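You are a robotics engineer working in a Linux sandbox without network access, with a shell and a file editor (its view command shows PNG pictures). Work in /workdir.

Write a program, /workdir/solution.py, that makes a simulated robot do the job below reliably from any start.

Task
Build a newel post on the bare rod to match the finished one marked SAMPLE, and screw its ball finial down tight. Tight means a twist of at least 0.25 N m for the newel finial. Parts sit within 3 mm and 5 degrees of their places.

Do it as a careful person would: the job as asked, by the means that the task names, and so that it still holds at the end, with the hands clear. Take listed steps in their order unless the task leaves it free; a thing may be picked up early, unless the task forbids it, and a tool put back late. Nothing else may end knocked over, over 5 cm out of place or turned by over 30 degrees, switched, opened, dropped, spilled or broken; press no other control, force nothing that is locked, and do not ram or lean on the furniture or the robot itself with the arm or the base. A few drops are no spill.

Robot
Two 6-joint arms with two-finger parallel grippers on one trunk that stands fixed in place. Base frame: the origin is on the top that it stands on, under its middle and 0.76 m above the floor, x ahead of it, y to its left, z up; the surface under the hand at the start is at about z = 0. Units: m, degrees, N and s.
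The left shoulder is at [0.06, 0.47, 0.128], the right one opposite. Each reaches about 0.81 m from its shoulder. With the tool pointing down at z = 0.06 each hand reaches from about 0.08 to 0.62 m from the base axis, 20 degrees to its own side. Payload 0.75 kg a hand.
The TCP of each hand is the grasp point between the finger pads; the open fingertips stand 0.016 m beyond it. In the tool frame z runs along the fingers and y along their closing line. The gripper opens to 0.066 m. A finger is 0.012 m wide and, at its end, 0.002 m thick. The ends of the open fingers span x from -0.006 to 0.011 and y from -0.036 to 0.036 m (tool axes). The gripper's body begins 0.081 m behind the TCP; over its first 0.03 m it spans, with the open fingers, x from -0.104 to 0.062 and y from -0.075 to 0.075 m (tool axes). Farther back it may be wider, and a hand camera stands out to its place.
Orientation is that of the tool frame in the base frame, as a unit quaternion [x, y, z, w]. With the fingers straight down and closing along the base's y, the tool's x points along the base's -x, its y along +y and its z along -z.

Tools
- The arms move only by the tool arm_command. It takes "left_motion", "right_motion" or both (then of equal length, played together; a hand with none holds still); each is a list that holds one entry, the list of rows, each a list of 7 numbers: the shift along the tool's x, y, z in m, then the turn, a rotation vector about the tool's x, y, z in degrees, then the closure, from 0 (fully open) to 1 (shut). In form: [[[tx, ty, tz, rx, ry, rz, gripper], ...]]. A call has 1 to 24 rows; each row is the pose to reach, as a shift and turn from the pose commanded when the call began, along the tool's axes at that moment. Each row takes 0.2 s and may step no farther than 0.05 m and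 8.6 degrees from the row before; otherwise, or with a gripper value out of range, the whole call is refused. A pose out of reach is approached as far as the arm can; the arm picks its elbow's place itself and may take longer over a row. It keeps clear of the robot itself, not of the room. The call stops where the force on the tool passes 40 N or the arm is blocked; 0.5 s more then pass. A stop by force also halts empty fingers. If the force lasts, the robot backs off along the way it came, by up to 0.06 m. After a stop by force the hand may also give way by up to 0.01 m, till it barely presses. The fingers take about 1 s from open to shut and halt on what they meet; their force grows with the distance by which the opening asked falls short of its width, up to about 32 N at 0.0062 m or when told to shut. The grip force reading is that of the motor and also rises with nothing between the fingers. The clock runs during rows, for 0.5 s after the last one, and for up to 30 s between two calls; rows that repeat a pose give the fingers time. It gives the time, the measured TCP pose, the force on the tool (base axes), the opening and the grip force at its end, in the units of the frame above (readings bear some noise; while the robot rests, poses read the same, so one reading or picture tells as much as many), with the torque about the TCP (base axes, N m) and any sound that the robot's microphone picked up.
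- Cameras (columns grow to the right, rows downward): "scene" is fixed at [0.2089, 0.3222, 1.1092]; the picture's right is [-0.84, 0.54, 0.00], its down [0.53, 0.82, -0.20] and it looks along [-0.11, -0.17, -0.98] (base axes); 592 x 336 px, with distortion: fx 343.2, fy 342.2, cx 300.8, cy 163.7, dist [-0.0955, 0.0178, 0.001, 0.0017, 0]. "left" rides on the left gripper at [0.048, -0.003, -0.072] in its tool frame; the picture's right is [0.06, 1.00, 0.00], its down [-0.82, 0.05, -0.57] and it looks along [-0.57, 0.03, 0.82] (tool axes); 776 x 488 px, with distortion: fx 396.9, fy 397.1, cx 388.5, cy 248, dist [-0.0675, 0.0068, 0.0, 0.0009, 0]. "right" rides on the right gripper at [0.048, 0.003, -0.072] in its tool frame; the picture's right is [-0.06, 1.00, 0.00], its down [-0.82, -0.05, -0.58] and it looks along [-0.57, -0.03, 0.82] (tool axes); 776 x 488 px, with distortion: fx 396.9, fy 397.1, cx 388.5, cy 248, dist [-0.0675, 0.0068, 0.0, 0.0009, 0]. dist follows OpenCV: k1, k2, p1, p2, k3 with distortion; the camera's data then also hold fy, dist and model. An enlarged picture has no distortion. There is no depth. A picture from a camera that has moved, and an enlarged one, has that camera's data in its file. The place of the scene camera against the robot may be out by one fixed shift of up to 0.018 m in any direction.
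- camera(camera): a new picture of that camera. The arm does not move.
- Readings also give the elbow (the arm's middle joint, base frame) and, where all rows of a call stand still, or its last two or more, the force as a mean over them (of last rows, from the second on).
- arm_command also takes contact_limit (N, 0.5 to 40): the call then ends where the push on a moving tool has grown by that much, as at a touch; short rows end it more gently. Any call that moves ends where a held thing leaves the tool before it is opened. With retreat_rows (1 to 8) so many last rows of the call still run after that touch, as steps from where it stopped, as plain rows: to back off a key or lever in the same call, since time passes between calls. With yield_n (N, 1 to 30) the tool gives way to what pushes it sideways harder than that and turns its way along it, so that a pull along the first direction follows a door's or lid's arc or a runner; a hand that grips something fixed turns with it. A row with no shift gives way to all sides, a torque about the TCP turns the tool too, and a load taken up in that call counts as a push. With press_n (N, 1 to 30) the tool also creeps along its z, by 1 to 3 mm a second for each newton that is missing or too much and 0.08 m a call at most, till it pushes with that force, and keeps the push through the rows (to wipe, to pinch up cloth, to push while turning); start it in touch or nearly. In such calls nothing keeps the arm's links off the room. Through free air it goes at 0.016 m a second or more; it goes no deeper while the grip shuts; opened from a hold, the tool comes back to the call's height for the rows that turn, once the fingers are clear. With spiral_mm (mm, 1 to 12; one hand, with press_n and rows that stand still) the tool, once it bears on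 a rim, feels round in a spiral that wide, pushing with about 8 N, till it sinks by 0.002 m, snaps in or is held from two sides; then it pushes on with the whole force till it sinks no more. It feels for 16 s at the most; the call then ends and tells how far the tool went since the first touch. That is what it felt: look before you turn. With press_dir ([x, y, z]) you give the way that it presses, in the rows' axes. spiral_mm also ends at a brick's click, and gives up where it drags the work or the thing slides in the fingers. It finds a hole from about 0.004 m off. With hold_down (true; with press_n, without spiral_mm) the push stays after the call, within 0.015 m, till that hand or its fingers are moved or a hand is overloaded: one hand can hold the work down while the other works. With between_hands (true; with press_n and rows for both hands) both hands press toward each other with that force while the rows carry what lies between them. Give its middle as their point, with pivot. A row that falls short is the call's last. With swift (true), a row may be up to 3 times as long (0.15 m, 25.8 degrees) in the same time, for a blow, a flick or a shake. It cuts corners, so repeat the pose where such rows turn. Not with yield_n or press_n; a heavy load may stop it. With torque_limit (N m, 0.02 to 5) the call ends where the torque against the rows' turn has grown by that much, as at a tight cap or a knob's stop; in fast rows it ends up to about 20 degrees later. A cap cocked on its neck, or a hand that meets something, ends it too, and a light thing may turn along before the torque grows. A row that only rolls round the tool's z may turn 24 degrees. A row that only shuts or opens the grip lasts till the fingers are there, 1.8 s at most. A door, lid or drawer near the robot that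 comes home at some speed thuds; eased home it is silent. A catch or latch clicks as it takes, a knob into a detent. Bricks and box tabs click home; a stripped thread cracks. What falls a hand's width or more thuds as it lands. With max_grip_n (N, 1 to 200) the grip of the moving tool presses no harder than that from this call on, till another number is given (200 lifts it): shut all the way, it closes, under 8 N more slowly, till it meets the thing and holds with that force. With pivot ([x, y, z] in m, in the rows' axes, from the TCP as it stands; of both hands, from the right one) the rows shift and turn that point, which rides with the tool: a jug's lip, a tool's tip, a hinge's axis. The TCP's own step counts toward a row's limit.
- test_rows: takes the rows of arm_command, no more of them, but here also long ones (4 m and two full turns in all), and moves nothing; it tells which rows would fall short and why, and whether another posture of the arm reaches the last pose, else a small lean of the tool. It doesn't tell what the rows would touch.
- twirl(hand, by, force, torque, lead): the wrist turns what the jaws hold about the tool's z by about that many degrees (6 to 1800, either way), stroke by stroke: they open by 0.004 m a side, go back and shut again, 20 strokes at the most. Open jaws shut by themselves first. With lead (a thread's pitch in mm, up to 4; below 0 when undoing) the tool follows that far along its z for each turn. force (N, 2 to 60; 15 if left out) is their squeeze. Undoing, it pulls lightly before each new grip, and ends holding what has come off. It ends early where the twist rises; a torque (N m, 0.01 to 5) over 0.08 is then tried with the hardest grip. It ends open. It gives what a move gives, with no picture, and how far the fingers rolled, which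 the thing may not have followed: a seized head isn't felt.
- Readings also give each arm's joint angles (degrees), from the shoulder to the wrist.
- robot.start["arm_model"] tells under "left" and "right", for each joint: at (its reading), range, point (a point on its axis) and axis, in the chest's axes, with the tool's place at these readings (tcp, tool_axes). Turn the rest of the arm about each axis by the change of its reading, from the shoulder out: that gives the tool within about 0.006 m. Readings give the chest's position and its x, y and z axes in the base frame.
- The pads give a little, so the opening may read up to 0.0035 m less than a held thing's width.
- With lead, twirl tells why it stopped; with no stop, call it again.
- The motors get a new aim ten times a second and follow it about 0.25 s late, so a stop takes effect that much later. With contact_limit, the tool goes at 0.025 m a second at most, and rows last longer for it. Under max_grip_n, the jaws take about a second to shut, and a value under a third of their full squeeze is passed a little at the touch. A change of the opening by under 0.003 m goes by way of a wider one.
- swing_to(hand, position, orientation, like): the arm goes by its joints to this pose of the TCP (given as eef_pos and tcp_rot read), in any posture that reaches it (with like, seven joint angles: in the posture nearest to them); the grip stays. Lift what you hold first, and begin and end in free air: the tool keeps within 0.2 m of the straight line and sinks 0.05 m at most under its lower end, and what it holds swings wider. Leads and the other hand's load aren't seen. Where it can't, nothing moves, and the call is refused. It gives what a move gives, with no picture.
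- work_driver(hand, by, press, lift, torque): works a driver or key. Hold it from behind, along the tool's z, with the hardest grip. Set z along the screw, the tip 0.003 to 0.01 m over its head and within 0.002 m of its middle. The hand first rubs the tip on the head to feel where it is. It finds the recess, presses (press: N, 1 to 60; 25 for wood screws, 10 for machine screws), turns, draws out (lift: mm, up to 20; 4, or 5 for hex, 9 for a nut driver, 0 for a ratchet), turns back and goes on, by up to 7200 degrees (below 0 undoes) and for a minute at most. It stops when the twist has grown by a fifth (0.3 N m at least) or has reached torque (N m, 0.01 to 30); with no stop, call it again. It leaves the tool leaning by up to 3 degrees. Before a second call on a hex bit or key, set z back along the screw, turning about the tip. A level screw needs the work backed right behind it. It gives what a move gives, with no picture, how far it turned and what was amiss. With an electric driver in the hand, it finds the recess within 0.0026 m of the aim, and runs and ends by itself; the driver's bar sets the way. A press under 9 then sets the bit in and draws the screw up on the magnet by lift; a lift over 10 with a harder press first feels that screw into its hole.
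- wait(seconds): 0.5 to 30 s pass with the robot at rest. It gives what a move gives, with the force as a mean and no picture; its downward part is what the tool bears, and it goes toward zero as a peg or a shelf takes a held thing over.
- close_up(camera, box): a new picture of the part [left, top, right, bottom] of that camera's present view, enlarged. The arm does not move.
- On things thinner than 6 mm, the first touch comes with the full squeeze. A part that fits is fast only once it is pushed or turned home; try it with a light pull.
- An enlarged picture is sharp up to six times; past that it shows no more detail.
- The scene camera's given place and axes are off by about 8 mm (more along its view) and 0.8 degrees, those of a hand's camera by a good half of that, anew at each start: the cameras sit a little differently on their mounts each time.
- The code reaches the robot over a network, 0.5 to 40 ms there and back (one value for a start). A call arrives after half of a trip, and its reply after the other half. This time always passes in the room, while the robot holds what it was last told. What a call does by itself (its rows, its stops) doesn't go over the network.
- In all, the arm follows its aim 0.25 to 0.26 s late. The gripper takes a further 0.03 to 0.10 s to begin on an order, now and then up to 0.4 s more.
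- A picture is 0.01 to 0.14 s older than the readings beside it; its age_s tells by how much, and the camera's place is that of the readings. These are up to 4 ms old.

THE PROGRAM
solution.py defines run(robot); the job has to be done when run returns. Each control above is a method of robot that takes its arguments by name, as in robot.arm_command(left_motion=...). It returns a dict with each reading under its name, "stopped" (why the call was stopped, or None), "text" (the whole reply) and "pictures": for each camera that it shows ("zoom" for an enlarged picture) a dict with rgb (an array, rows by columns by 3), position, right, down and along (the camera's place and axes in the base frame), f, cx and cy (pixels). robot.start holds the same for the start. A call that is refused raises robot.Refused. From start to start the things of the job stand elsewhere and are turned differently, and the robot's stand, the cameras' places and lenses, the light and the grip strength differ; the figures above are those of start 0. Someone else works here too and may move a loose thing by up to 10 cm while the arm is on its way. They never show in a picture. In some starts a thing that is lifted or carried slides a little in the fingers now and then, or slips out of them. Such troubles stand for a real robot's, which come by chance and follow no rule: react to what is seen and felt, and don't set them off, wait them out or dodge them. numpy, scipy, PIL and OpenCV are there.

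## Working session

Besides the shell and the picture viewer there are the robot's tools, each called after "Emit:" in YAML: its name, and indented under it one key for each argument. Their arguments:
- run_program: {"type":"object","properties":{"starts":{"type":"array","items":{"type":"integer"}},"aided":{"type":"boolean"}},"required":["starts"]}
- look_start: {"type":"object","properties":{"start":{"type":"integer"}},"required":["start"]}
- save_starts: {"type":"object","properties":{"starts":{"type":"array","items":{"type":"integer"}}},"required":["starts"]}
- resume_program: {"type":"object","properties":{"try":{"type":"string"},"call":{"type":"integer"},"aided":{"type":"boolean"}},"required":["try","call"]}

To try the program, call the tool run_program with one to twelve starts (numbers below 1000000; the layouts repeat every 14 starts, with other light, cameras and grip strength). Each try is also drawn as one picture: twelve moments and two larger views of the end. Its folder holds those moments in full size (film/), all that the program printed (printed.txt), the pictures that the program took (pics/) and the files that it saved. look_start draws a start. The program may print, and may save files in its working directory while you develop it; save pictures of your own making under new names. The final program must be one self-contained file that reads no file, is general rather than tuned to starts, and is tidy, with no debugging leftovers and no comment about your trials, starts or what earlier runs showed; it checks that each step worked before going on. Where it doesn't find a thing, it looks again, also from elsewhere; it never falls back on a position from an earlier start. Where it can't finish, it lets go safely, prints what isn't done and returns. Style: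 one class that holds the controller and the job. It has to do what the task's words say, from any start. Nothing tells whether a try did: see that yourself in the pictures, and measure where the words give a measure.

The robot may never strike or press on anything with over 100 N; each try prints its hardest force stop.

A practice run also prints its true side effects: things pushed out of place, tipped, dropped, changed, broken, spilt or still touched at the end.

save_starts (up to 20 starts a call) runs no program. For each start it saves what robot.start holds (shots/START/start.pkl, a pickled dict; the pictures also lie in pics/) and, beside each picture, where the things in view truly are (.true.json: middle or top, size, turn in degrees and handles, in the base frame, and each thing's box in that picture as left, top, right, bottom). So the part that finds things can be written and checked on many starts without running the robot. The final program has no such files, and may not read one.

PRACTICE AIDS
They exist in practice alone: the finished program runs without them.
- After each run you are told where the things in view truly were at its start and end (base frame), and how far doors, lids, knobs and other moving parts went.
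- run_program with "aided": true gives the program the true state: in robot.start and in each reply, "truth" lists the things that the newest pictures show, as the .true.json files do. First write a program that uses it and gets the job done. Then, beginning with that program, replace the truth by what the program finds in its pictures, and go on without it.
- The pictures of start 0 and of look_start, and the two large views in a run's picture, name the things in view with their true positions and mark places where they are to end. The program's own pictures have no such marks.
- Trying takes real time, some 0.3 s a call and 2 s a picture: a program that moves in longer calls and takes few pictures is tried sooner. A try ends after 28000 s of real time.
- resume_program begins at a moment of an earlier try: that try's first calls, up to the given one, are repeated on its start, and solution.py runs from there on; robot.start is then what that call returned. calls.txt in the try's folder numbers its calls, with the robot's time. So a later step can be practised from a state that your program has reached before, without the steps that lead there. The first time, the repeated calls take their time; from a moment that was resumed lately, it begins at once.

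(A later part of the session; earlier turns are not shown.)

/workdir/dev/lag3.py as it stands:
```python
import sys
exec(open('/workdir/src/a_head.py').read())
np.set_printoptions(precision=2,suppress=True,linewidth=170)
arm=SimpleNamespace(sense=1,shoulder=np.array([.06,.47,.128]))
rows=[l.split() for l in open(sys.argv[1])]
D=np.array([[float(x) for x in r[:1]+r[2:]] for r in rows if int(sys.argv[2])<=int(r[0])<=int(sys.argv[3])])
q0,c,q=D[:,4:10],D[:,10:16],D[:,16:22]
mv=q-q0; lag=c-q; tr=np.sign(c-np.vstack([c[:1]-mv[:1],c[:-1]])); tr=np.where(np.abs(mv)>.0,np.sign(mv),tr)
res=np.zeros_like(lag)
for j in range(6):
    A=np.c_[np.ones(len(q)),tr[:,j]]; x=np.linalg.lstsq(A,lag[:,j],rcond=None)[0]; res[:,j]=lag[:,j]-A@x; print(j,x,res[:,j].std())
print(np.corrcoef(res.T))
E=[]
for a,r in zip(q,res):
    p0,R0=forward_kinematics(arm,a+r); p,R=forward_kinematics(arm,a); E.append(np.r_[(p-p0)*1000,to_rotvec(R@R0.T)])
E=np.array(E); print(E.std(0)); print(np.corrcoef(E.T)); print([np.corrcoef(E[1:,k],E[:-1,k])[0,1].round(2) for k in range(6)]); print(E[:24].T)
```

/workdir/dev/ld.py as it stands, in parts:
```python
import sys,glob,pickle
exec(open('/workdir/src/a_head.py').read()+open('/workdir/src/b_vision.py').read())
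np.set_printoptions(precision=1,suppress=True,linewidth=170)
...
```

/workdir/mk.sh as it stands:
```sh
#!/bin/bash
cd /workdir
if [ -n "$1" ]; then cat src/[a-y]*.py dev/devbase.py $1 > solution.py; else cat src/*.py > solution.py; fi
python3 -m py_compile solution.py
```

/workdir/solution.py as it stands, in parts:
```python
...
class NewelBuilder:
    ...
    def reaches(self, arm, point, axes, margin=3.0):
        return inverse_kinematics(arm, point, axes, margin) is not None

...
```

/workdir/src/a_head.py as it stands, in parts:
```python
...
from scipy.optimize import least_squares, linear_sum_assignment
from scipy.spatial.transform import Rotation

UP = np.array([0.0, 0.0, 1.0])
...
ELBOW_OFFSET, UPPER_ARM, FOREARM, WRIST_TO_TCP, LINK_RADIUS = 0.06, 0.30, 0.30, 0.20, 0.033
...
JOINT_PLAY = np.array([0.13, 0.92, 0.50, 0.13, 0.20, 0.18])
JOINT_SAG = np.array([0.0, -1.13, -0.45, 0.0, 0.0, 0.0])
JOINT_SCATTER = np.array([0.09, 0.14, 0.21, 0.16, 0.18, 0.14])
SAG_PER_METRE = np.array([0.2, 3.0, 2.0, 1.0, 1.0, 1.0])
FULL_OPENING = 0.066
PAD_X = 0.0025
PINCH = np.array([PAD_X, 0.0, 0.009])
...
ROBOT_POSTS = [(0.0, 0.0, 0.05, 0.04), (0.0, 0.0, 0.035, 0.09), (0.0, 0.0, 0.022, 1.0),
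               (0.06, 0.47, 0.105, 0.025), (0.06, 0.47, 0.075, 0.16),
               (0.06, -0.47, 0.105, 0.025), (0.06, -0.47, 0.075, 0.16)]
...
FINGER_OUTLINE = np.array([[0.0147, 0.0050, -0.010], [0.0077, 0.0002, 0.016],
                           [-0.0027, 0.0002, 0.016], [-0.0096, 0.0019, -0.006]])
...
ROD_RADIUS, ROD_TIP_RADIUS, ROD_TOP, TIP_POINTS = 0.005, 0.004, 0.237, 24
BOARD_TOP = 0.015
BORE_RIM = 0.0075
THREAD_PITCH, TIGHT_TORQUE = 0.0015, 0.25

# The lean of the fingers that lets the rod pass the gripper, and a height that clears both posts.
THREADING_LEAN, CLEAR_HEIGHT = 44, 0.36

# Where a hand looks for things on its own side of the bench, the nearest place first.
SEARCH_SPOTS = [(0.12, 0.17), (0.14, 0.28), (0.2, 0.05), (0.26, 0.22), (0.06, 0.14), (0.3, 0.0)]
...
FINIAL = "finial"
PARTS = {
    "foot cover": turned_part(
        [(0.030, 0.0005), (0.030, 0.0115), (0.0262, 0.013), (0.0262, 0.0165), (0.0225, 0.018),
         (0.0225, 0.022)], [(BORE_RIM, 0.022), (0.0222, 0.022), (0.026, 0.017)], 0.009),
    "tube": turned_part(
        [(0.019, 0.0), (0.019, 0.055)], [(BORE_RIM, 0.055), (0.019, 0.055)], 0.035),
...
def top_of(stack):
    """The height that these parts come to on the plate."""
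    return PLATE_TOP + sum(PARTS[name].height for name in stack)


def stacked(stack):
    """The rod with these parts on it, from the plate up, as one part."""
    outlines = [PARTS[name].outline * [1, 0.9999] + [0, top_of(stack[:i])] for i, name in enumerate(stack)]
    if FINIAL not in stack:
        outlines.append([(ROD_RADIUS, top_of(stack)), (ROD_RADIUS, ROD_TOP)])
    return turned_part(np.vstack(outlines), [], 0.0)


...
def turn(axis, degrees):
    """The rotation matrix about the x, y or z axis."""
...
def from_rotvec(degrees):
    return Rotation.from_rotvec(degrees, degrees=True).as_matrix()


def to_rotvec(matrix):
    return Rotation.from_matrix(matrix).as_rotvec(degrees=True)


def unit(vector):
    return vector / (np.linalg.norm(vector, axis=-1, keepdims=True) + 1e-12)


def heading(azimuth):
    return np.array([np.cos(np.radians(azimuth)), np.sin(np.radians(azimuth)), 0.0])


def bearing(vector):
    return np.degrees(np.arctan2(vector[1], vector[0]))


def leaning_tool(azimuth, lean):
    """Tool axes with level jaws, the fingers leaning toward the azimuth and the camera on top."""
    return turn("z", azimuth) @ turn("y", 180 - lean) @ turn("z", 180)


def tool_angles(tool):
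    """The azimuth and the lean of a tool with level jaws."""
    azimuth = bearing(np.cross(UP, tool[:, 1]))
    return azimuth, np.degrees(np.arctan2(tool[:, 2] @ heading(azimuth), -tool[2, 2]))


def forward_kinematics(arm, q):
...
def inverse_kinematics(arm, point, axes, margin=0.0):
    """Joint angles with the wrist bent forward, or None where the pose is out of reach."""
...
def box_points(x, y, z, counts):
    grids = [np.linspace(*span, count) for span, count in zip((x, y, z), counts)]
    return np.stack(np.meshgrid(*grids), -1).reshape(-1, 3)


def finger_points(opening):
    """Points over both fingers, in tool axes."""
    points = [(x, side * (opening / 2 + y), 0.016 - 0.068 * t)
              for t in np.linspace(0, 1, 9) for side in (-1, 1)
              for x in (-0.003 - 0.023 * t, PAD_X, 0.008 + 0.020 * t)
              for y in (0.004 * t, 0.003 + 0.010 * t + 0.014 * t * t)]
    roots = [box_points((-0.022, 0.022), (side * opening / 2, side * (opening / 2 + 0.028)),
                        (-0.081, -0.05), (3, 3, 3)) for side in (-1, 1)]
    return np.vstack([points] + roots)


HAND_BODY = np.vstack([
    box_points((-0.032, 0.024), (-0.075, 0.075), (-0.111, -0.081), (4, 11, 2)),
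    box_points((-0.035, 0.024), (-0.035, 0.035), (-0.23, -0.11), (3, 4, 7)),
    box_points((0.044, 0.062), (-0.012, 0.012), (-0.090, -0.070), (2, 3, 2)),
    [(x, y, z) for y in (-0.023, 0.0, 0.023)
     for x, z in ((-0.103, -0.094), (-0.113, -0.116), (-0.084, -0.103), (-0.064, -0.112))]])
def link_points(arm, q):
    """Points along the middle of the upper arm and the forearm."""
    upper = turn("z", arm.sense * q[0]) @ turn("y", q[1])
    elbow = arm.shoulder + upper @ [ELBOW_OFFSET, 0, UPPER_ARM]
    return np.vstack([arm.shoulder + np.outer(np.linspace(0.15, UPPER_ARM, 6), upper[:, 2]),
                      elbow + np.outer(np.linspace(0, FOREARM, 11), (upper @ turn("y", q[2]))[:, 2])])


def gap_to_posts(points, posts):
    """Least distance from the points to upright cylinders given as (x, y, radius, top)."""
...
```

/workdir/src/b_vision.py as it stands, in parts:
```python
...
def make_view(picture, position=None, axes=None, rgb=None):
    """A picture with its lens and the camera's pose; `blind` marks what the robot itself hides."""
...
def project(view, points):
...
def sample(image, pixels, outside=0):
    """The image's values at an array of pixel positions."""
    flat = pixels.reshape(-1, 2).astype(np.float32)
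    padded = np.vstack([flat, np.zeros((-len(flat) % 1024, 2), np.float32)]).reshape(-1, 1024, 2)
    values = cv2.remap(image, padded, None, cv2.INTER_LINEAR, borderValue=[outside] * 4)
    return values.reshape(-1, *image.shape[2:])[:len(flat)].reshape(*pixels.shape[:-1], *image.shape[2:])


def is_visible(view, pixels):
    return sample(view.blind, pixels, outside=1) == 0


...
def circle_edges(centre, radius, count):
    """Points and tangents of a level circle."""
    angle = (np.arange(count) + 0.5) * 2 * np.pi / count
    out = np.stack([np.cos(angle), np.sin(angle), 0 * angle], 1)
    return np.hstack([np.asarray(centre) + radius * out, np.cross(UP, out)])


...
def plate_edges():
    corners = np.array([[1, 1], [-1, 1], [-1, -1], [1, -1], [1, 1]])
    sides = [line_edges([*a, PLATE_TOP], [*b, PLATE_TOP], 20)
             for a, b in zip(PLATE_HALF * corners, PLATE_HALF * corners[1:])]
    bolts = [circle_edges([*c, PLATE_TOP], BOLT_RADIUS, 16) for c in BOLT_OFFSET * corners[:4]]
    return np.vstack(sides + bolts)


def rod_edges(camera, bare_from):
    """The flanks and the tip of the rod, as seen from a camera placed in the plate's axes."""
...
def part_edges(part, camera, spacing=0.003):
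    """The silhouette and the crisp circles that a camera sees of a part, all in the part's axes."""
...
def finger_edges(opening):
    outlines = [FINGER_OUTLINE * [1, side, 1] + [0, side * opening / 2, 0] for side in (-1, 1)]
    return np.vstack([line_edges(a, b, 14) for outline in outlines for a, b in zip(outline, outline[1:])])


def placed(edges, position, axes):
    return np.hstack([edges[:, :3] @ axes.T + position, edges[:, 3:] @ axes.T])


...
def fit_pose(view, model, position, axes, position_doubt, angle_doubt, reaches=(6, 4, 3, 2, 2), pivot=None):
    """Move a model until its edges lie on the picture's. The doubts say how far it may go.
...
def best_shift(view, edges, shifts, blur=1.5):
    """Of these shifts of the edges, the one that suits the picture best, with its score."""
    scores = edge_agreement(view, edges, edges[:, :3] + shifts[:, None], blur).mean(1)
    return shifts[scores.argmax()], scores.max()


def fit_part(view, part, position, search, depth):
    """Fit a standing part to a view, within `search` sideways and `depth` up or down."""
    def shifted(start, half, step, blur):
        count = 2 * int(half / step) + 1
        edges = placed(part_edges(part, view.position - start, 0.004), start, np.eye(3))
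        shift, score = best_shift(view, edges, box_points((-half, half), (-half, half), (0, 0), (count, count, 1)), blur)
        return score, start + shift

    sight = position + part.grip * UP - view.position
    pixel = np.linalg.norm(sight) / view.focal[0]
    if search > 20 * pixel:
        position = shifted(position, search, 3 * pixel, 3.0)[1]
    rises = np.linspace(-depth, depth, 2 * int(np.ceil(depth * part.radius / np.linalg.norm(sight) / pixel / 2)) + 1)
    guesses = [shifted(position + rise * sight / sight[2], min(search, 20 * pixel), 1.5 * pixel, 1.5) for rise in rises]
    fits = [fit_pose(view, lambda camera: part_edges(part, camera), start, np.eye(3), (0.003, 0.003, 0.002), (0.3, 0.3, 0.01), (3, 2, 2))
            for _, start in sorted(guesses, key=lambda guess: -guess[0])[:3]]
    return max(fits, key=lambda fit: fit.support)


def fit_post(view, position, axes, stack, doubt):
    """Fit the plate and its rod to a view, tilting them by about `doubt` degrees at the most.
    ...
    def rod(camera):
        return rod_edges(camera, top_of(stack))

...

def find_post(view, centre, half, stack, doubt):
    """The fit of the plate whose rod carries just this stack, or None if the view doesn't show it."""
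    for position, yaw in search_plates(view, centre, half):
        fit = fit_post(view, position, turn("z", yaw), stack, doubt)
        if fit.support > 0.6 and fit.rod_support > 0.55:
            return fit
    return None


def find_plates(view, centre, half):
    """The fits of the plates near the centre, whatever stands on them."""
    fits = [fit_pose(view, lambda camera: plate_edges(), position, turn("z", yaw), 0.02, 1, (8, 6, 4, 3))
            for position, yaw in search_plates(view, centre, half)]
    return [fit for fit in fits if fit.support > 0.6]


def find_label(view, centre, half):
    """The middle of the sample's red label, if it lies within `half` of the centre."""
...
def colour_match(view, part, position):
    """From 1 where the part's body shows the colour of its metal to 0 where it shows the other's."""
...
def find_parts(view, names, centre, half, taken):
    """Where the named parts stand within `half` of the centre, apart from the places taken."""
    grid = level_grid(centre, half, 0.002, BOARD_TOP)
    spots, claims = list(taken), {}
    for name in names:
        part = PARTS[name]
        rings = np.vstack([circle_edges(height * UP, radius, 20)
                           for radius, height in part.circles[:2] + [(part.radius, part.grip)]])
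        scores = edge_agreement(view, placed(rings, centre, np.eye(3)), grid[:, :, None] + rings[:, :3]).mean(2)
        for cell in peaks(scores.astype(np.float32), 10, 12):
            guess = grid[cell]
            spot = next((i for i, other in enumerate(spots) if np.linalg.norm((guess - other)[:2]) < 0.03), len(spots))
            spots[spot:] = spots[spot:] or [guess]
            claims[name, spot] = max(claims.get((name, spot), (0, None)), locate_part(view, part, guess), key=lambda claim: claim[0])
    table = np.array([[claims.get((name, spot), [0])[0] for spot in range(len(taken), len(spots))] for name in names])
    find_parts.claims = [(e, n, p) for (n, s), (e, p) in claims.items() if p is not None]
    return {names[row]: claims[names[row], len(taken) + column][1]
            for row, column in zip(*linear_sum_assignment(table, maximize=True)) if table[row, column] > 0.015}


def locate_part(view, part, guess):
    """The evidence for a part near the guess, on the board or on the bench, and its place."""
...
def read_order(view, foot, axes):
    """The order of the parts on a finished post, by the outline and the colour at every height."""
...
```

View /workdir/v.png

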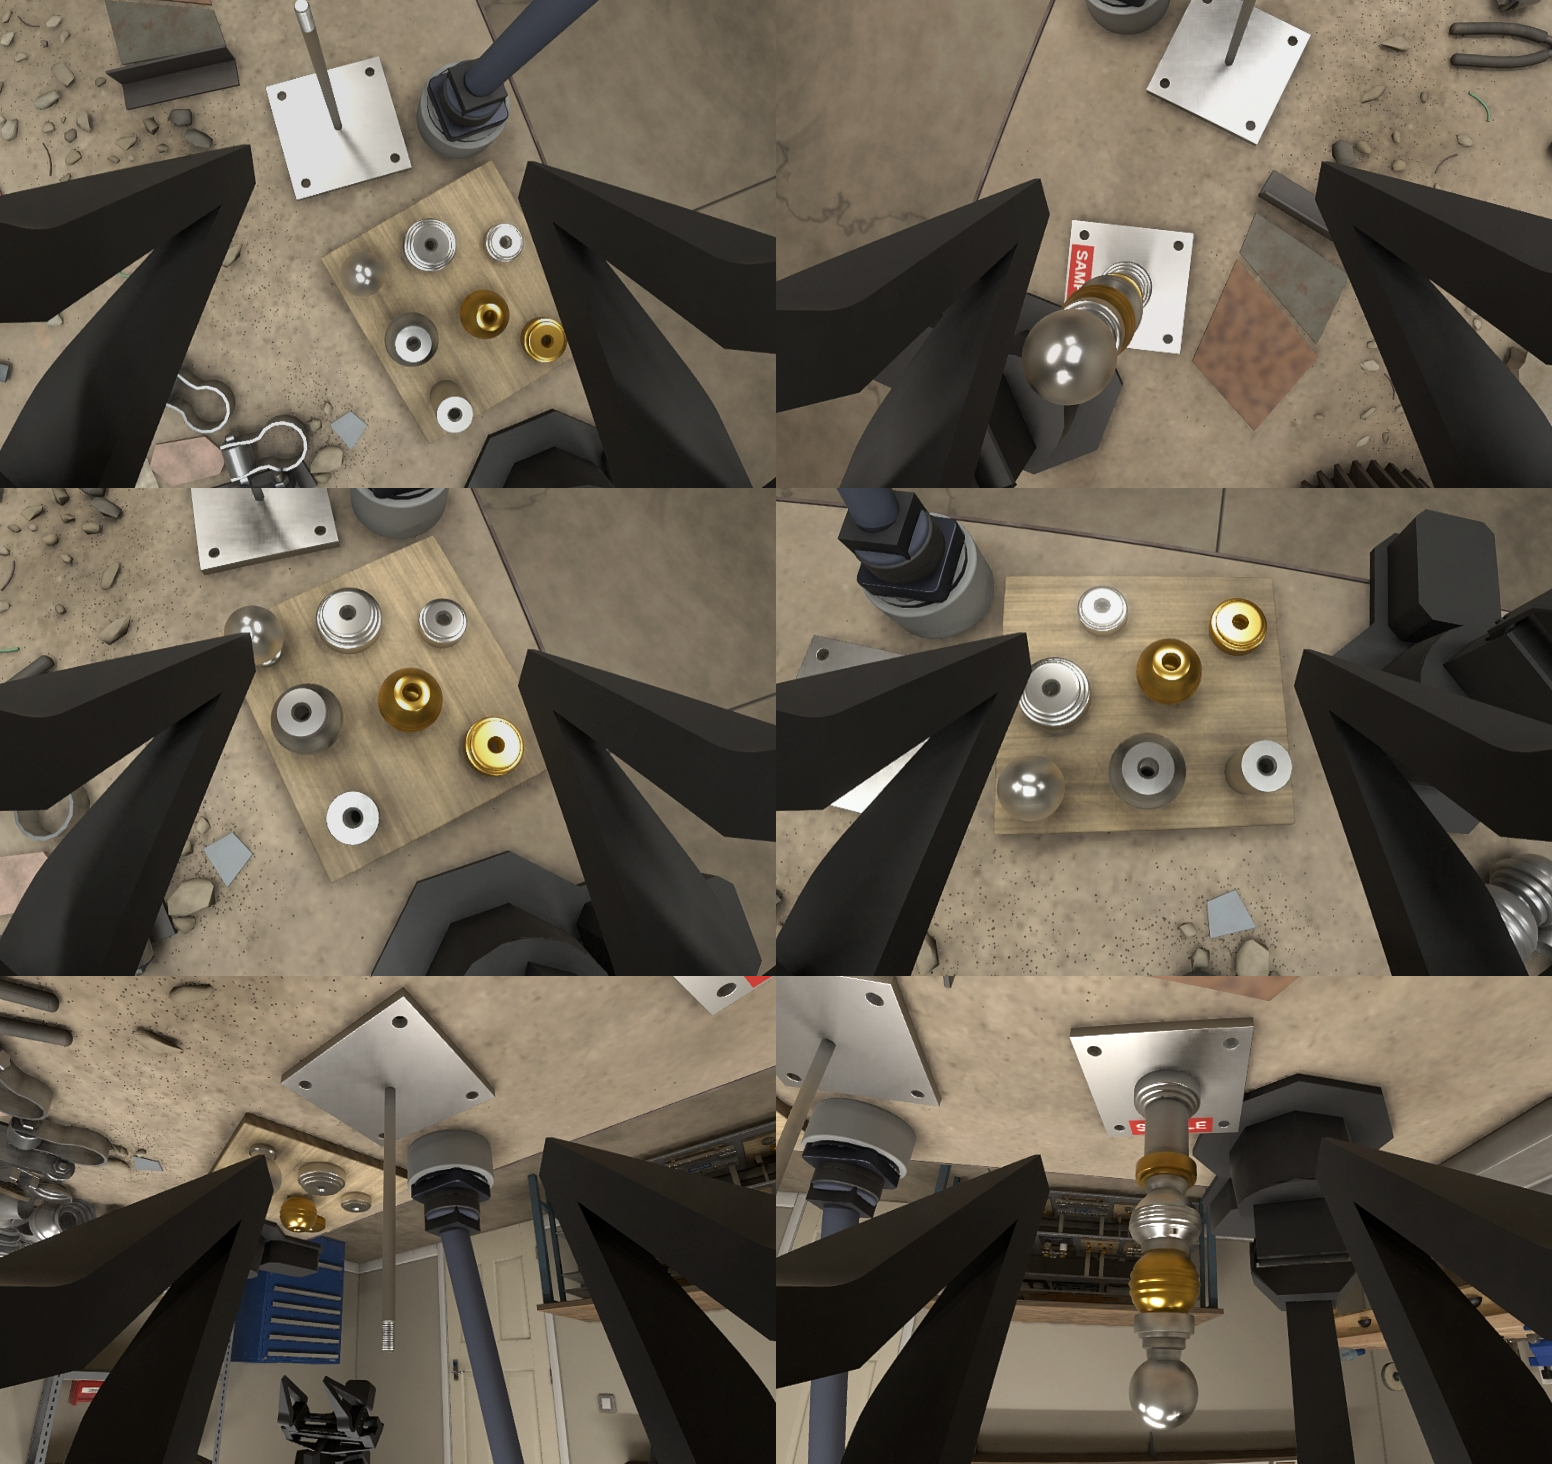

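```bash
cd /workdir; wc -l runs/*/joints.log | head -12; f=$(grep -l "rows in (8,20)" runs/*/solution.py | head -1); echo $f; python3 dev/lag3.py $(dirname $f)/joints.log 4 50 | sed -n '13,22p'
```

```text
   68 runs/011_start5/joints.log
   49 runs/012_start5/joints.log
   98 runs/013_start0/joints.log
   98 runs/013_start1/joints.log
   98 runs/013_start5/joints.log
   10 runs/014_start1/joints.log
   31 runs/015_start1/joints.log
    2 runs/016_start16/joints.log
    2 runs/016_start17/joints.log
    2 runs/016_start20/joints.log
    2 runs/016_start22/joints.log
    2 runs/016_start23/joints.log
runs/012_start5/solution.py
[0.74 1.2  2.96 0.39 0.18 0.15]
[[ 1.    0.66 -0.59 -0.49  0.36 -0.34]
 [ 0.66  1.   -0.63 -0.53  0.38 -0.21]
 [-0.59 -0.63  1.    0.95 -0.67 -0.03]
 [-0.49 -0.53  0.95  1.   -0.69 -0.11]
 [ 0.36  0.38 -0.67 -0.69  1.    0.24]
 [-0.34 -0.21 -0.03 -0.11  0.24  1.  ]]
[np.float64(0.13), np.float64(0.05), np.float64(-0.15), np.float64(-0.03), np.float64(-0.08), np.float64(0.36)]
[[ 0.27 -0.76  0.23 -0.63  0.39  0.12  0.67  0.79 -0.85 -3.03 -0.3  -1.84 -0.14  0.73 -0.41 -0.08  0.87  0.27 -0.39 -0.24  0.31 -0.33  0.24  0.53]
 [ 0.31  0.88 -0.4   0.92 -0.08  0.59 -0.71  0.63 -1.98 -4.    0.04 -4.68 -0.18  1.74  0.72 -0.35  1.66  1.36 -0.79 -0.18  0.35 -1.03  2.93 -0.06]
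```

```bash
cd /workdir && python3 - <<'E'
import re
s=open('src/b_vision.py').read()
s=s.replace("    find_parts.claims = [(e, n, p) for (n, s), (e, p) in claims.items() if p is not None]\n","")
s=s.replace("""    rises = np.linspace(-depth, depth, 2 * int(np.ceil(depth * part.radius / np.linalg.norm(sight) / pixel / 2)) + 1)
""","""    swell = depth * part.radius / np.linalg.norm(sight) / pixel
    rises = np.linspace(-depth, depth, 2 * int(np.ceil(swell / 2)) + 1)
""")
s+='''

def fit_sample(view, plate):
    """The order of the parts on a finished post, and the share of its outline that then fits."""
    ball, top = PARTS[FINIAL], top_of(PARTS) - PARTS[FINIAL].height
    seat = plate.position + top * plate.axes[:, 2]
    edges = placed(part_edges(ball, view.position - seat), seat, np.eye(3))
    shift, _ = best_shift(view, edges, np.outer(np.linspace(-0.012, 0.012, 49), view.axes[:, 0]))
    axes = from_rotvec(np.degrees(np.cross(UP, shift)) / top) @ plate.axes
    order = read_order(view, plate.position, axes)
    fit = fit_pose(view, lambda camera: np.vstack([plate_edges(), part_edges(stacked(order), camera)]),
                   plate.position, axes, 0.005, 1, (4, 3, 2))
    return order, fit.confirmed[len(plate_edges()):].mean()


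def side_axes(view, point):
    """Level toward the camera, level across its sight, and up, as the rows of a matrix."""
    toward = unit((view.position - point) * [1, 1, 0])
    return np.stack([toward, np.cross(UP, toward), UP])


def side_shifts(view, point, half, step):
    """Shifts across the sight of a camera that looks from the side."""
    count = 2 * int(half / step) + 1
    return box_points((0, 0), (-half, half), (-half, half), (1, count, count)) @ side_axes(view, point)


def fit_tip(view, tip, stack):
    """Fit the top of the rod to an enlarged view from the side. Its `position` is the tip's."""
    def stub(camera):
        return placed(rod_edges(camera + ROD_TOP * UP, max(top_of(stack), ROD_TOP - 0.035)), -ROD_TOP * UP, np.eye(3))

    edges = placed(stub(view.position - tip), tip, np.eye(3))
    shift, _ = best_shift(view, edges, side_shifts(view, tip, 0.004, 0.0003), 2.0)
    return fit_pose(view, stub, tip + shift, np.eye(3), 0.001, 0.2, (5, 4, 3))


def fit_from_side(view, part, position, axes, slide, tilt):
    """Fit a part to an enlarged view from the side, if it may have slid and tilted this far."""
    middle, toward = part.grip * UP, side_axes(view, position)[0]
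    shifts, guesses = side_shifts(view, position, slide, 0.0005), []
    for angle in np.arange(-tilt, tilt + 0.1, 2):
        tilted = from_rotvec(angle * toward) @ axes
        start = position + (axes - tilted) @ middle
        edges = placed(part_edges(part, (view.position - start) @ tilted, 0.002), start, tilted)
        shift, score = best_shift(view, edges, shifts, 2.0)
        guesses.append((score - 0.002 * abs(angle) - 3 * np.linalg.norm(shift), start + shift, tilted))
    _, start, tilted = max(guesses, key=lambda guess: guess[0])
    return fit_pose(view, lambda camera: part_edges(part, camera, 0.0015), start, tilted,
                    0.001, 0.7, (5, 4, 3), middle)
'''
open('src/b_vision.py','w').write(s)
E
cat > src/c_ctrl.py <<'E'


# ---------------------------------------------------------------- the controller and the job

class NewelBuilder:
    """Drives the robot and builds the post. A step that fails raises RuntimeError."""

    def __init__(self, robot):
        self.robot = robot
        self.readings = robot.start
        self.arms = [self.describe_arm(hand) for hand in ("left", "right")]
        self.rod = None             # where the plate with the rod was seen last
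        self.sample = None          # where the sample stands
        self.order = list(PARTS)    # the sample's parts from the bottom up, once it has been read
        self.loose = {}             # where the parts that are still to be fitted stand
        self.stack = []             # the parts on the rod, from the bottom up

    def describe_arm(self, hand):
        model, picture = self.robot.start["arm_model"][hand], self.robot.start["pictures"][hand]
        tcp, tool = np.array(self.readings[hand + "_eef_pos"]), np.array(model["tool_axes"]).T
        shoulder = np.add(self.readings["chest position"], model["point"][1])
        camera = make_view(picture)
        return SimpleNamespace(
            hand=hand, shoulder=shoulder, side=np.sign(shoulder[1]), sense=np.sign(model["axis"][0][2]),
            command=(tcp, tool), closure=0.0, trend=np.zeros(6), offsets=np.zeros(6),
            lag=np.stack([JOINT_SAG, JOINT_PLAY], 1),
            lag_doubt=np.array([np.diag([0.2, 0.03 + 0.15 * play]) ** 2 for play in JOINT_PLAY]),
            mount=tool.T @ (camera.position - tcp), mount_axes=tool.T @ camera.axes,
            mount_twist=np.zeros(3), post=None, held=None)

    def other(self, arm):
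        return self.arms[arm is self.arms[0]]

    def nearest_arm(self, point):
        return min(self.arms, key=lambda arm: np.linalg.norm(arm.shoulder - point))

    # ------------------------------------------------------------ commanding the soft arms

    def call(self, control, **arguments):
        try:
            reply = getattr(self.robot, control)(**arguments)
        except self.robot.Refused as refusal:
            raise RuntimeError(f"{control} was refused: {refusal}") from refusal
        if "left_eef_pos" in reply:
            self.readings = reply
        return reply

    def reading(self, arm, name):
        return np.array(self.readings[f"{arm.hand}_{name}"], float)

    def joints(self, arm):
        """The joint readings, made finer with the TCP reading."""
        coarse = np.delete(self.reading(arm, "joint angles"), 2)
        fine = inverse_kinematics(arm, self.reading(arm, "eef_pos"), forward_kinematics(arm, coarse)[1])
        return fine if fine is not None and np.abs(fine - coarse).max() < 2 else coarse

    def pose(self, arm):
        """Where the TCP truly is, as far as the calibration knows."""
        return forward_kinematics(arm, self.joints(arm) + arm.offsets)

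    def aim(self, arm, q, point, axes):
        """The joint readings of a pose, and the command that gets there from q against friction."""
        goal = inverse_kinematics(arm, point, axes)
        if goal is None:
            raise RuntimeError(f"the {arm.hand} arm can't reach {np.round(point, 3)}")
        goal = goal - arm.offsets
        arm.trend = np.where(np.abs(goal - q) > 0.03, np.sign(goal - q), arm.trend)
        return goal, goal + arm.lag[:, 0] + arm.trend * arm.lag[:, 1]

    def learn_lag(self, arm, before):
        """Update each joint's sag and play from the move just made, as a Kalman filter does."""
        q, commanded = self.joints(arm), inverse_kinematics(arm, *arm.command)
        if commanded is None or np.abs(commanded - q).max() > 12:
            return
        for joint, (lag, doubt) in enumerate(zip(arm.lag, arm.lag_doubt)):
            share = np.array([1.0, arm.trend[joint]])
            surprise = commanded[joint] - q[joint] - share @ lag
            sliding = (q[joint] - before[joint]) * arm.trend[joint] > 0.08
            if sliding or surprise * arm.trend[joint] > 0:
                gain = doubt @ share / (share @ doubt @ share + JOINT_SCATTER[joint] ** 2)
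                lag += gain * surprise
                doubt -= np.outer(gain, share @ doubt)

    def doubt_sag(self, arm, distance):
        """The sag changes with the posture, and with the load as if the hand had gone some way."""
        arm.lag_doubt[:, 0, 0] += (distance * SAG_PER_METRE) ** 2 + 0.02**2

    def send(self, arm, poses, **options):
        """Command a run of poses as rows. Gives the reason if the robot stopped short."""
        rows, last = [], arm.command
        for pose in poses:
            rows += straight_line(last, pose, 0.048, 8.3)
            last = pose
        for first in range(0, len(rows), 24):
            batch, (origin, frame) = rows[first:first + 24], arm.command
            motion = [np.r_[frame.T @ (point - origin), to_rotvec(frame.T @ axes), arm.closure].tolist()
                      for point, axes in batch]
            stopped = self.call("arm_command", **{arm.hand + "_motion": [motion]}, **options)["stopped"]
            arm.command = forward_kinematics(arm, self.joints(arm)) if stopped else batch[-1]
            if stopped:
                return stopped
        return None

    def follow(self, arm, path, free=True):
        """Take the true TCP through these poses. In free air the arm's sag is learnt on the way."""
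        q = start = self.joints(arm)
        commands = []
        for pose in path:
            q, command = self.aim(arm, q, *pose)
            commands.append(forward_kinematics(arm, command))
        self.doubt_sag(arm, min(np.linalg.norm(path[-1][0] - self.pose(arm)[0]), 0.2))
        stopped = self.send(arm, commands)
        if stopped:
            raise RuntimeError(f"the {arm.hand} arm was stopped: {stopped}")
        if free:
            self.learn_lag(arm, start)

    def move(self, arm, point, axes, step=0.025, free=True):
        self.follow(arm, straight_line(self.pose(arm), (point, axes), step, 6.0), free)

    def settle(self, arm, point, axes, tolerance=0.0007):
        """Move to a pose close by and correct until the readings agree with it sideways."""
        for _ in range(4):
            self.move(arm, point, axes, 0.005)
            if np.linalg.norm((self.pose(arm)[0] - point) * [1, 1, 0.3]) < tolerance:
                break

    def set_jaws(self, arm, opening, force=200):
        """Open or shut the jaws where the hand is, and give the opening that they come to."""
        arm.closure = float(np.clip(1 - opening / FULL_OPENING, 0, 1))
        self.send(arm, [arm.command] * 4, max_grip_n=force)
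        return float(self.reading(arm, "gripper_width"))

    # ------------------------------------------------------------ keeping clear

    def obstacles(self, but=None):
        """Everything known to stand on the bench, as upright cylinders."""
        posts = [(*place[:2], PARTS[name].radius, place[2] + PARTS[name].height)
                 for name, place in self.loose.items() if name != but]
        if self.sample is not None:
            posts.append((*self.sample[:2], POST_RADIUS, top_of(PARTS)))
        if self.rod is not None and but != "post":
            posts += [(*self.rod[:2], ROD_RADIUS, ROD_TOP), (*self.rod[:2], POST_RADIUS, top_of(self.stack))]
        return np.array(posts + ROBOT_POSTS)

    def room(self, arm, pose, opening=None, but=None):
        """How far the arm, and what it holds, stays from everything else at this pose."""
        q = inverse_kinematics(arm, *pose, margin=3.0)
        if q is None:
            return -1.0
        opening = (1 - arm.closure) * FULL_OPENING if opening is None else opening
        front = finger_points(arm.held.width if arm.held else opening)
        if arm.held:
            front = np.vstack([front, surface_points(PARTS[arm.held.name]) @ arm.held.axes.T + arm.held.position])
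        body, front = (points @ pose[1].T + pose[0] for points in (HAND_BODY, front))
        posts, links = self.obstacles(but), link_points(arm, q)
        other = self.other(arm)
        tcp, tool = self.pose(other)
        neighbour = np.vstack([link_points(other, self.joints(other) + other.offsets), HAND_BODY[::3] @ tool.T + tcp])
        return min(gap_to_posts(body, posts), gap_to_posts(front, posts), body[:, 2].min() - BOARD_TOP,
                   gap_to_posts(links, posts) - LINK_RADIUS,
                   cdist(np.vstack([body, front, links]), neighbour).min() - LINK_RADIUS)

    def travel(self, arm, point, axes):
        """Go by the joints to a pose in free air, in as wide an arc as it takes to keep clear."""
        start, goal = self.joints(arm) + arm.offsets, inverse_kinematics(arm, point, axes)
        if goal is None:
            raise RuntimeError(f"the {arm.hand} arm can't reach {np.round(point, 3)}")
        t = np.linspace(0, 1, int(np.linalg.norm(goal - start) / 5) + 4)[1:, None]
        wanted = min(0.03, self.room(arm, (point, axes)), max(self.room(arm, self.pose(arm)), 0.01)) - 0.003
        bulges = sorted(itertools.product((0, -15, 15), (0, -10, -25, 15), (0, -15, -35, 20)), key=np.linalg.norm)
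        best = None, 0.003
        for bulge in bulges:
            path = [forward_kinematics(arm, q) for q in start + t * (goal - start) + 4 * t * (1 - t) * [*bulge, 0, 0, 0]]
            room = min(self.room(arm, pose) for pose in path)
            best = max(best, (path, room), key=lambda plan: plan[1])
            if room > wanted:
                break
        if best[0] is None:
            raise RuntimeError(f"the {arm.hand} arm has no clear way to {np.round(point, 3)}")
        self.follow(arm, best[0])

    def rise(self, arm, height):
        """Lift the hand straight up to this height, or as far as it reaches."""
        point, axes = self.pose(arm)
        path = straight_line((point, axes), (np.array([*point[:2], max(height, point[2])]), axes), 0.02, 6.0)
        path = list(itertools.takewhile(lambda pose: inverse_kinematics(arm, *pose, margin=3.0) is not None, path))
        if path:
            self.follow(arm, path)

    def park(self, arm):
        self.travel(arm, np.array([arm.shoulder[0] + 0.3, arm.shoulder[1], CLEAR_HEIGHT]), leaning_tool(180, 0))

    # ------------------------------------------------------------ looking

    def camera_pose(self, arm, q, offsets, twist):
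        tcp, tool = forward_kinematics(arm, q + offsets)
        tips = np.array([PAD_X, 0, 0.016])
        mount = tips + from_rotvec(twist) @ (arm.mount - tips)
        return tcp + tool @ mount, tool @ from_rotvec(twist) @ arm.mount_axes

    def calibrated(self, arm, picture):
        """A picture from the hand's camera as a view at its true pose, with the fingers masked."""
        q = self.joints(arm)
        view = make_view(picture, *self.camera_pose(arm, q, arm.offsets, arm.mount_twist))
        view.q, (tcp, tool) = q, self.pose(arm)
        opening = float(self.reading(arm, "gripper_width"))
        for side in (-1, 1):
            outline = FINGER_OUTLINE * [1, side, 1] + [0, side * opening / 2, 0]
            a, b, c, d = project(view, outline @ tool.T + tcp)
            far = 2 * view.focal[0]
            corners = np.array([b + far * unit(a - b), b, c, c + far * unit(d - c)])
            cv2.fillPoly(view.blind, [corners.round().astype(np.int32)], 1)
        view.blind = cv2.dilate(view.blind, np.ones((9, 9), np.uint8))
        return view

    def look(self, arm):
        return self.calibrated(arm, self.call("camera", camera=arm.hand)["pictures"][arm.hand])

    def look_closely(self, arm, point, half):
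        """An enlarged view of what lies within `half` of the point."""
        lens = make_view(self.robot.start["pictures"][arm.hand],
                         *self.camera_pose(arm, self.joints(arm), arm.offsets, arm.mount_twist))
        size = np.array(lens.blind.shape[::-1])
        reach = half * lens.focal[0] / np.linalg.norm(point - lens.position)
        middle = np.clip(project(lens, point), reach, size - reach)
        box = [int(edge) for edge in (*(middle - reach), *(middle + reach))]
        return self.calibrated(arm, self.call("close_up", camera=arm.hand, box=box)["pictures"]["zoom"])

    def viewing_pose(self, arm, target, distance, lean, azimuth):
        """The pose whose camera has the target in the middle of its picture."""
        tool = leaning_tool(azimuth, lean)
        return target - tool @ (arm.mount + distance * arm.mount_axes[:, 2]), tool

    def go_to_first(self, arm, poses, room=0.025):
        """Travel to the first of these poses that has room."""
        pose = next((pose for pose in poses if self.room(arm, pose) > room), None)
        if pose is None:
            raise RuntimeError(f"the {arm.hand} hand has no room to look from")
        self.travel(arm, *pose)

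    def look_down(self, arm, target, distance, lean, twist):
        """Look at a place from above, the fingers turned by about `twist` from the arm toward the back."""
        azimuth = bearing(target - arm.shoulder) - arm.side * twist
        self.go_to_first(arm, (self.viewing_pose(arm, target, distance + farther, lean, azimuth + change)
                               for farther in (0, 0.04, 0.08) for change in fan(15, 90)))
        return self.look(arm)

    def look_across(self, arm, foot, azimuth):
        """Look at a post from the side, from about this bearing."""
        self.go_to_first(arm, (self.viewing_pose(arm, foot + 0.14 * UP, 0.32, -34, azimuth + change)
                               for change in fan(10, 120)))
        return self.look(arm)

    # ------------------------------------------------------------ calibrating

    def calibrate(self, arm):
        """Find the arm's joint offsets and its camera's mount from three views of the plate."""
        for shift in (0, 20, -20, 40):
            views, fits = [], []
            for distance, lean, twist in ((0.41, 40, 25), (0.38, 45, 70), (0.37, 25, 45)):
                view = self.look_down(arm, self.rod, distance, lean, twist + shift)
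                fit = find_post(view, self.rod, 0.16, self.stack, 4)
                if fit:
                    views.append(view)
                    fits.append(fit)
                    self.rod = fit.position * [1, 1, 0]
            if len(fits) == 3:
                self.calibrate_mount(arm, views)
                if self.calibrate_joints(arm, views, fits):
                    return
        raise RuntimeError(f"the {arm.hand} hand's views of the plate don't agree")

    def calibrate_mount(self, arm, views):
        """Find where the camera sits on the hand from the open fingers, which are dark in every view."""
        darkest = np.minimum(np.max([view.rgb for view in views], axis=0), 110)
        view = make_view(self.robot.start["pictures"][arm.hand], arm.mount, arm.mount_axes, darkest)
        edges = finger_edges(float(self.reading(arm, "gripper_width")))
        shifts = box_points((-0.015, 0.015), (-0.015, 0.015), (-0.015, 0.015), (37, 37, 16)) @ view.axes.T
        shift, _ = best_shift(view, edges, shifts, 3.0)
        fit = fit_pose(view, lambda camera: edges, shift, np.eye(3), 0.003, 0.5, (6, 4, 3, 2), PINCH)
        if fit.support > 0.6:
            arm.mount, arm.mount_axes = fit.axes.T @ (arm.mount - fit.position), fit.axes.T @ arm.mount_axes

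    def calibrate_joints(self, arm, views, fits):
        """Fit the joints' offsets to views of a plate that stood still. Says whether they agree."""
        first = bearing(fits[0].axes[:, 0])

        def misfit(x):
            plate, flat = np.array([x[9], x[10], 0]) / 1000, turn("z", x[11])
            errors = [x[:3] / 0.7, x[3:6] / 3, x[6:9] / 0.4]
            for view, fit in zip(views, fits):
                seen = fit.axes @ turn("z", 90 * np.round((first - bearing(fit.axes[:, 0])) / 90))
                position, axes = self.camera_pose(arm, view.q, x[:6], x[6:9])
                errors += [(plate + flat @ seen.T @ (view.position - fit.position) - position) / 0.0015,
                           to_rotvec(flat @ seen.T @ view.axes @ axes.T) / 0.3]
            return np.concatenate(errors)

        best = least_squares(misfit, np.r_[arm.offsets, arm.mount_twist, 1000 * self.rod[:2], first])
        agreed = np.abs(best.fun).max() < 3.5
        if agreed:
            arm.offsets, arm.mount_twist = best.x[:6], best.x[6:9]
            self.rod = np.array([*best.x[9:11], 0]) / 1000
        return agreed
E
cat > src/d_job.py <<'E'

    # ------------------------------------------------------------ finding things

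    def find_posts(self):
        """Look over the bench until the sample, known by its label, and the bare rod are found."""
        for arm in self.arms:
            self.rise(arm, CLEAR_HEIGHT)
        for (x, y), arm in itertools.product(SEARCH_SPOTS, self.arms):
            spot = np.array([x, arm.side * y, 0])
            view = self.look_down(arm, spot, 0.48, 35, 35)
            label = find_label(view, spot, 0.25)
            for plate in find_plates(view, spot, 0.25):
                if label is not None and np.linalg.norm(plate.position - label) < 0.09:
                    self.sample = plate.position * [1, 1, 0]
                elif self.sample is None or np.linalg.norm(plate.position - self.sample) > 0.12:
                    self.rod = plate.position * [1, 1, 0]
            self.park(arm)
            if self.rod is not None and self.sample is not None:
                return
        raise RuntimeError("the sample and the bare rod weren't both found")

    def read_sample(self):
        arm = self.nearest_arm(self.sample)
        for azimuth in (20, 40, 0, 60):
            view = self.look_across(arm, self.sample, -arm.side * azimuth)
            for plate in find_plates(view, self.sample, 0.12)[:1]:
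                order, support = fit_sample(view, plate)
                if support > 0.55:
                    self.order, self.sample = order, plate.position * [1, 1, 0]
                    return
        raise RuntimeError("the order of the sample's parts couldn't be made out")

    def sight_post(self, arm, view):
        """Find the plate and the rod in a view, where they were or near there. Says whether it did."""
        fit = arm.post and fit_post(view, arm.post.position, turn("z", bearing(arm.post.axes[:, 0])), self.stack, 0.5)
        if not is_post(fit):
            fit = find_post(view, self.rod, 0.13, self.stack, 0.5)
        if fit:
            arm.post, self.rod = fit, fit.position * [1, 1, 0]
        return bool(fit)

    def sight_tip(self, arm, azimuth, lean):
        """Measure the rod's tip from close to where the hand will be when it threads a part."""
        for change in (0, 25, -25):
            tools = [leaning_tool(azimuth + change + more, lean) for more in fan(10, 60)]
            self.go_to_first(arm, ((self.rod + height * UP - 0.03 * heading(tool_angles(tool)[0]), tool)
                                   for height in (0.28, 0.31) for tool in tools), 0.015)
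            before = self.rod
            if self.sight_post(arm, self.look(arm)) and np.linalg.norm(self.rod - before) < 0.025:
                return
        raise RuntimeError("the rod's tip isn't to be seen from above")

    def watch_post(self, arm, azimuth):
        """Put the arm where it sees the post from the side, about along this bearing."""
        for change in (0, 20, -20, 40):
            before = self.rod
            if (self.sight_post(arm, self.look_across(arm, self.rod, azimuth + change))
                    and np.linalg.norm(self.rod - before) < 0.025):
                return
        raise RuntimeError("the post isn't to be seen from the side")

    def check_loose(self, view):
        """Forget the parts that aren't where they were, of those that the view takes in."""
        for name, place in list(self.loose.items()):
            part = PARTS[name]
            rim = circle_edges(place + part.grip * UP, part.radius, 12)[:, :3]
            if is_visible(view, project(view, rim)).all():
                evidence, found = locate_part(view, part, place)
                if evidence < 0.015:
                    del self.loose[name]

    def survey(self, name):
        """Look over the loose parts until the named one is found, and the others if they show."""
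        wanted = [other for other in self.order if other not in self.stack]
        spots = [place * [1, 1, 0] for place in ([np.mean(list(self.loose.values()), axis=0)] if self.loose else [])]
        side = -np.sign(self.sample[1])
        spots += [np.array([x, sign * y, 0]) for sign in (side, -side) for x, y in SEARCH_SPOTS]
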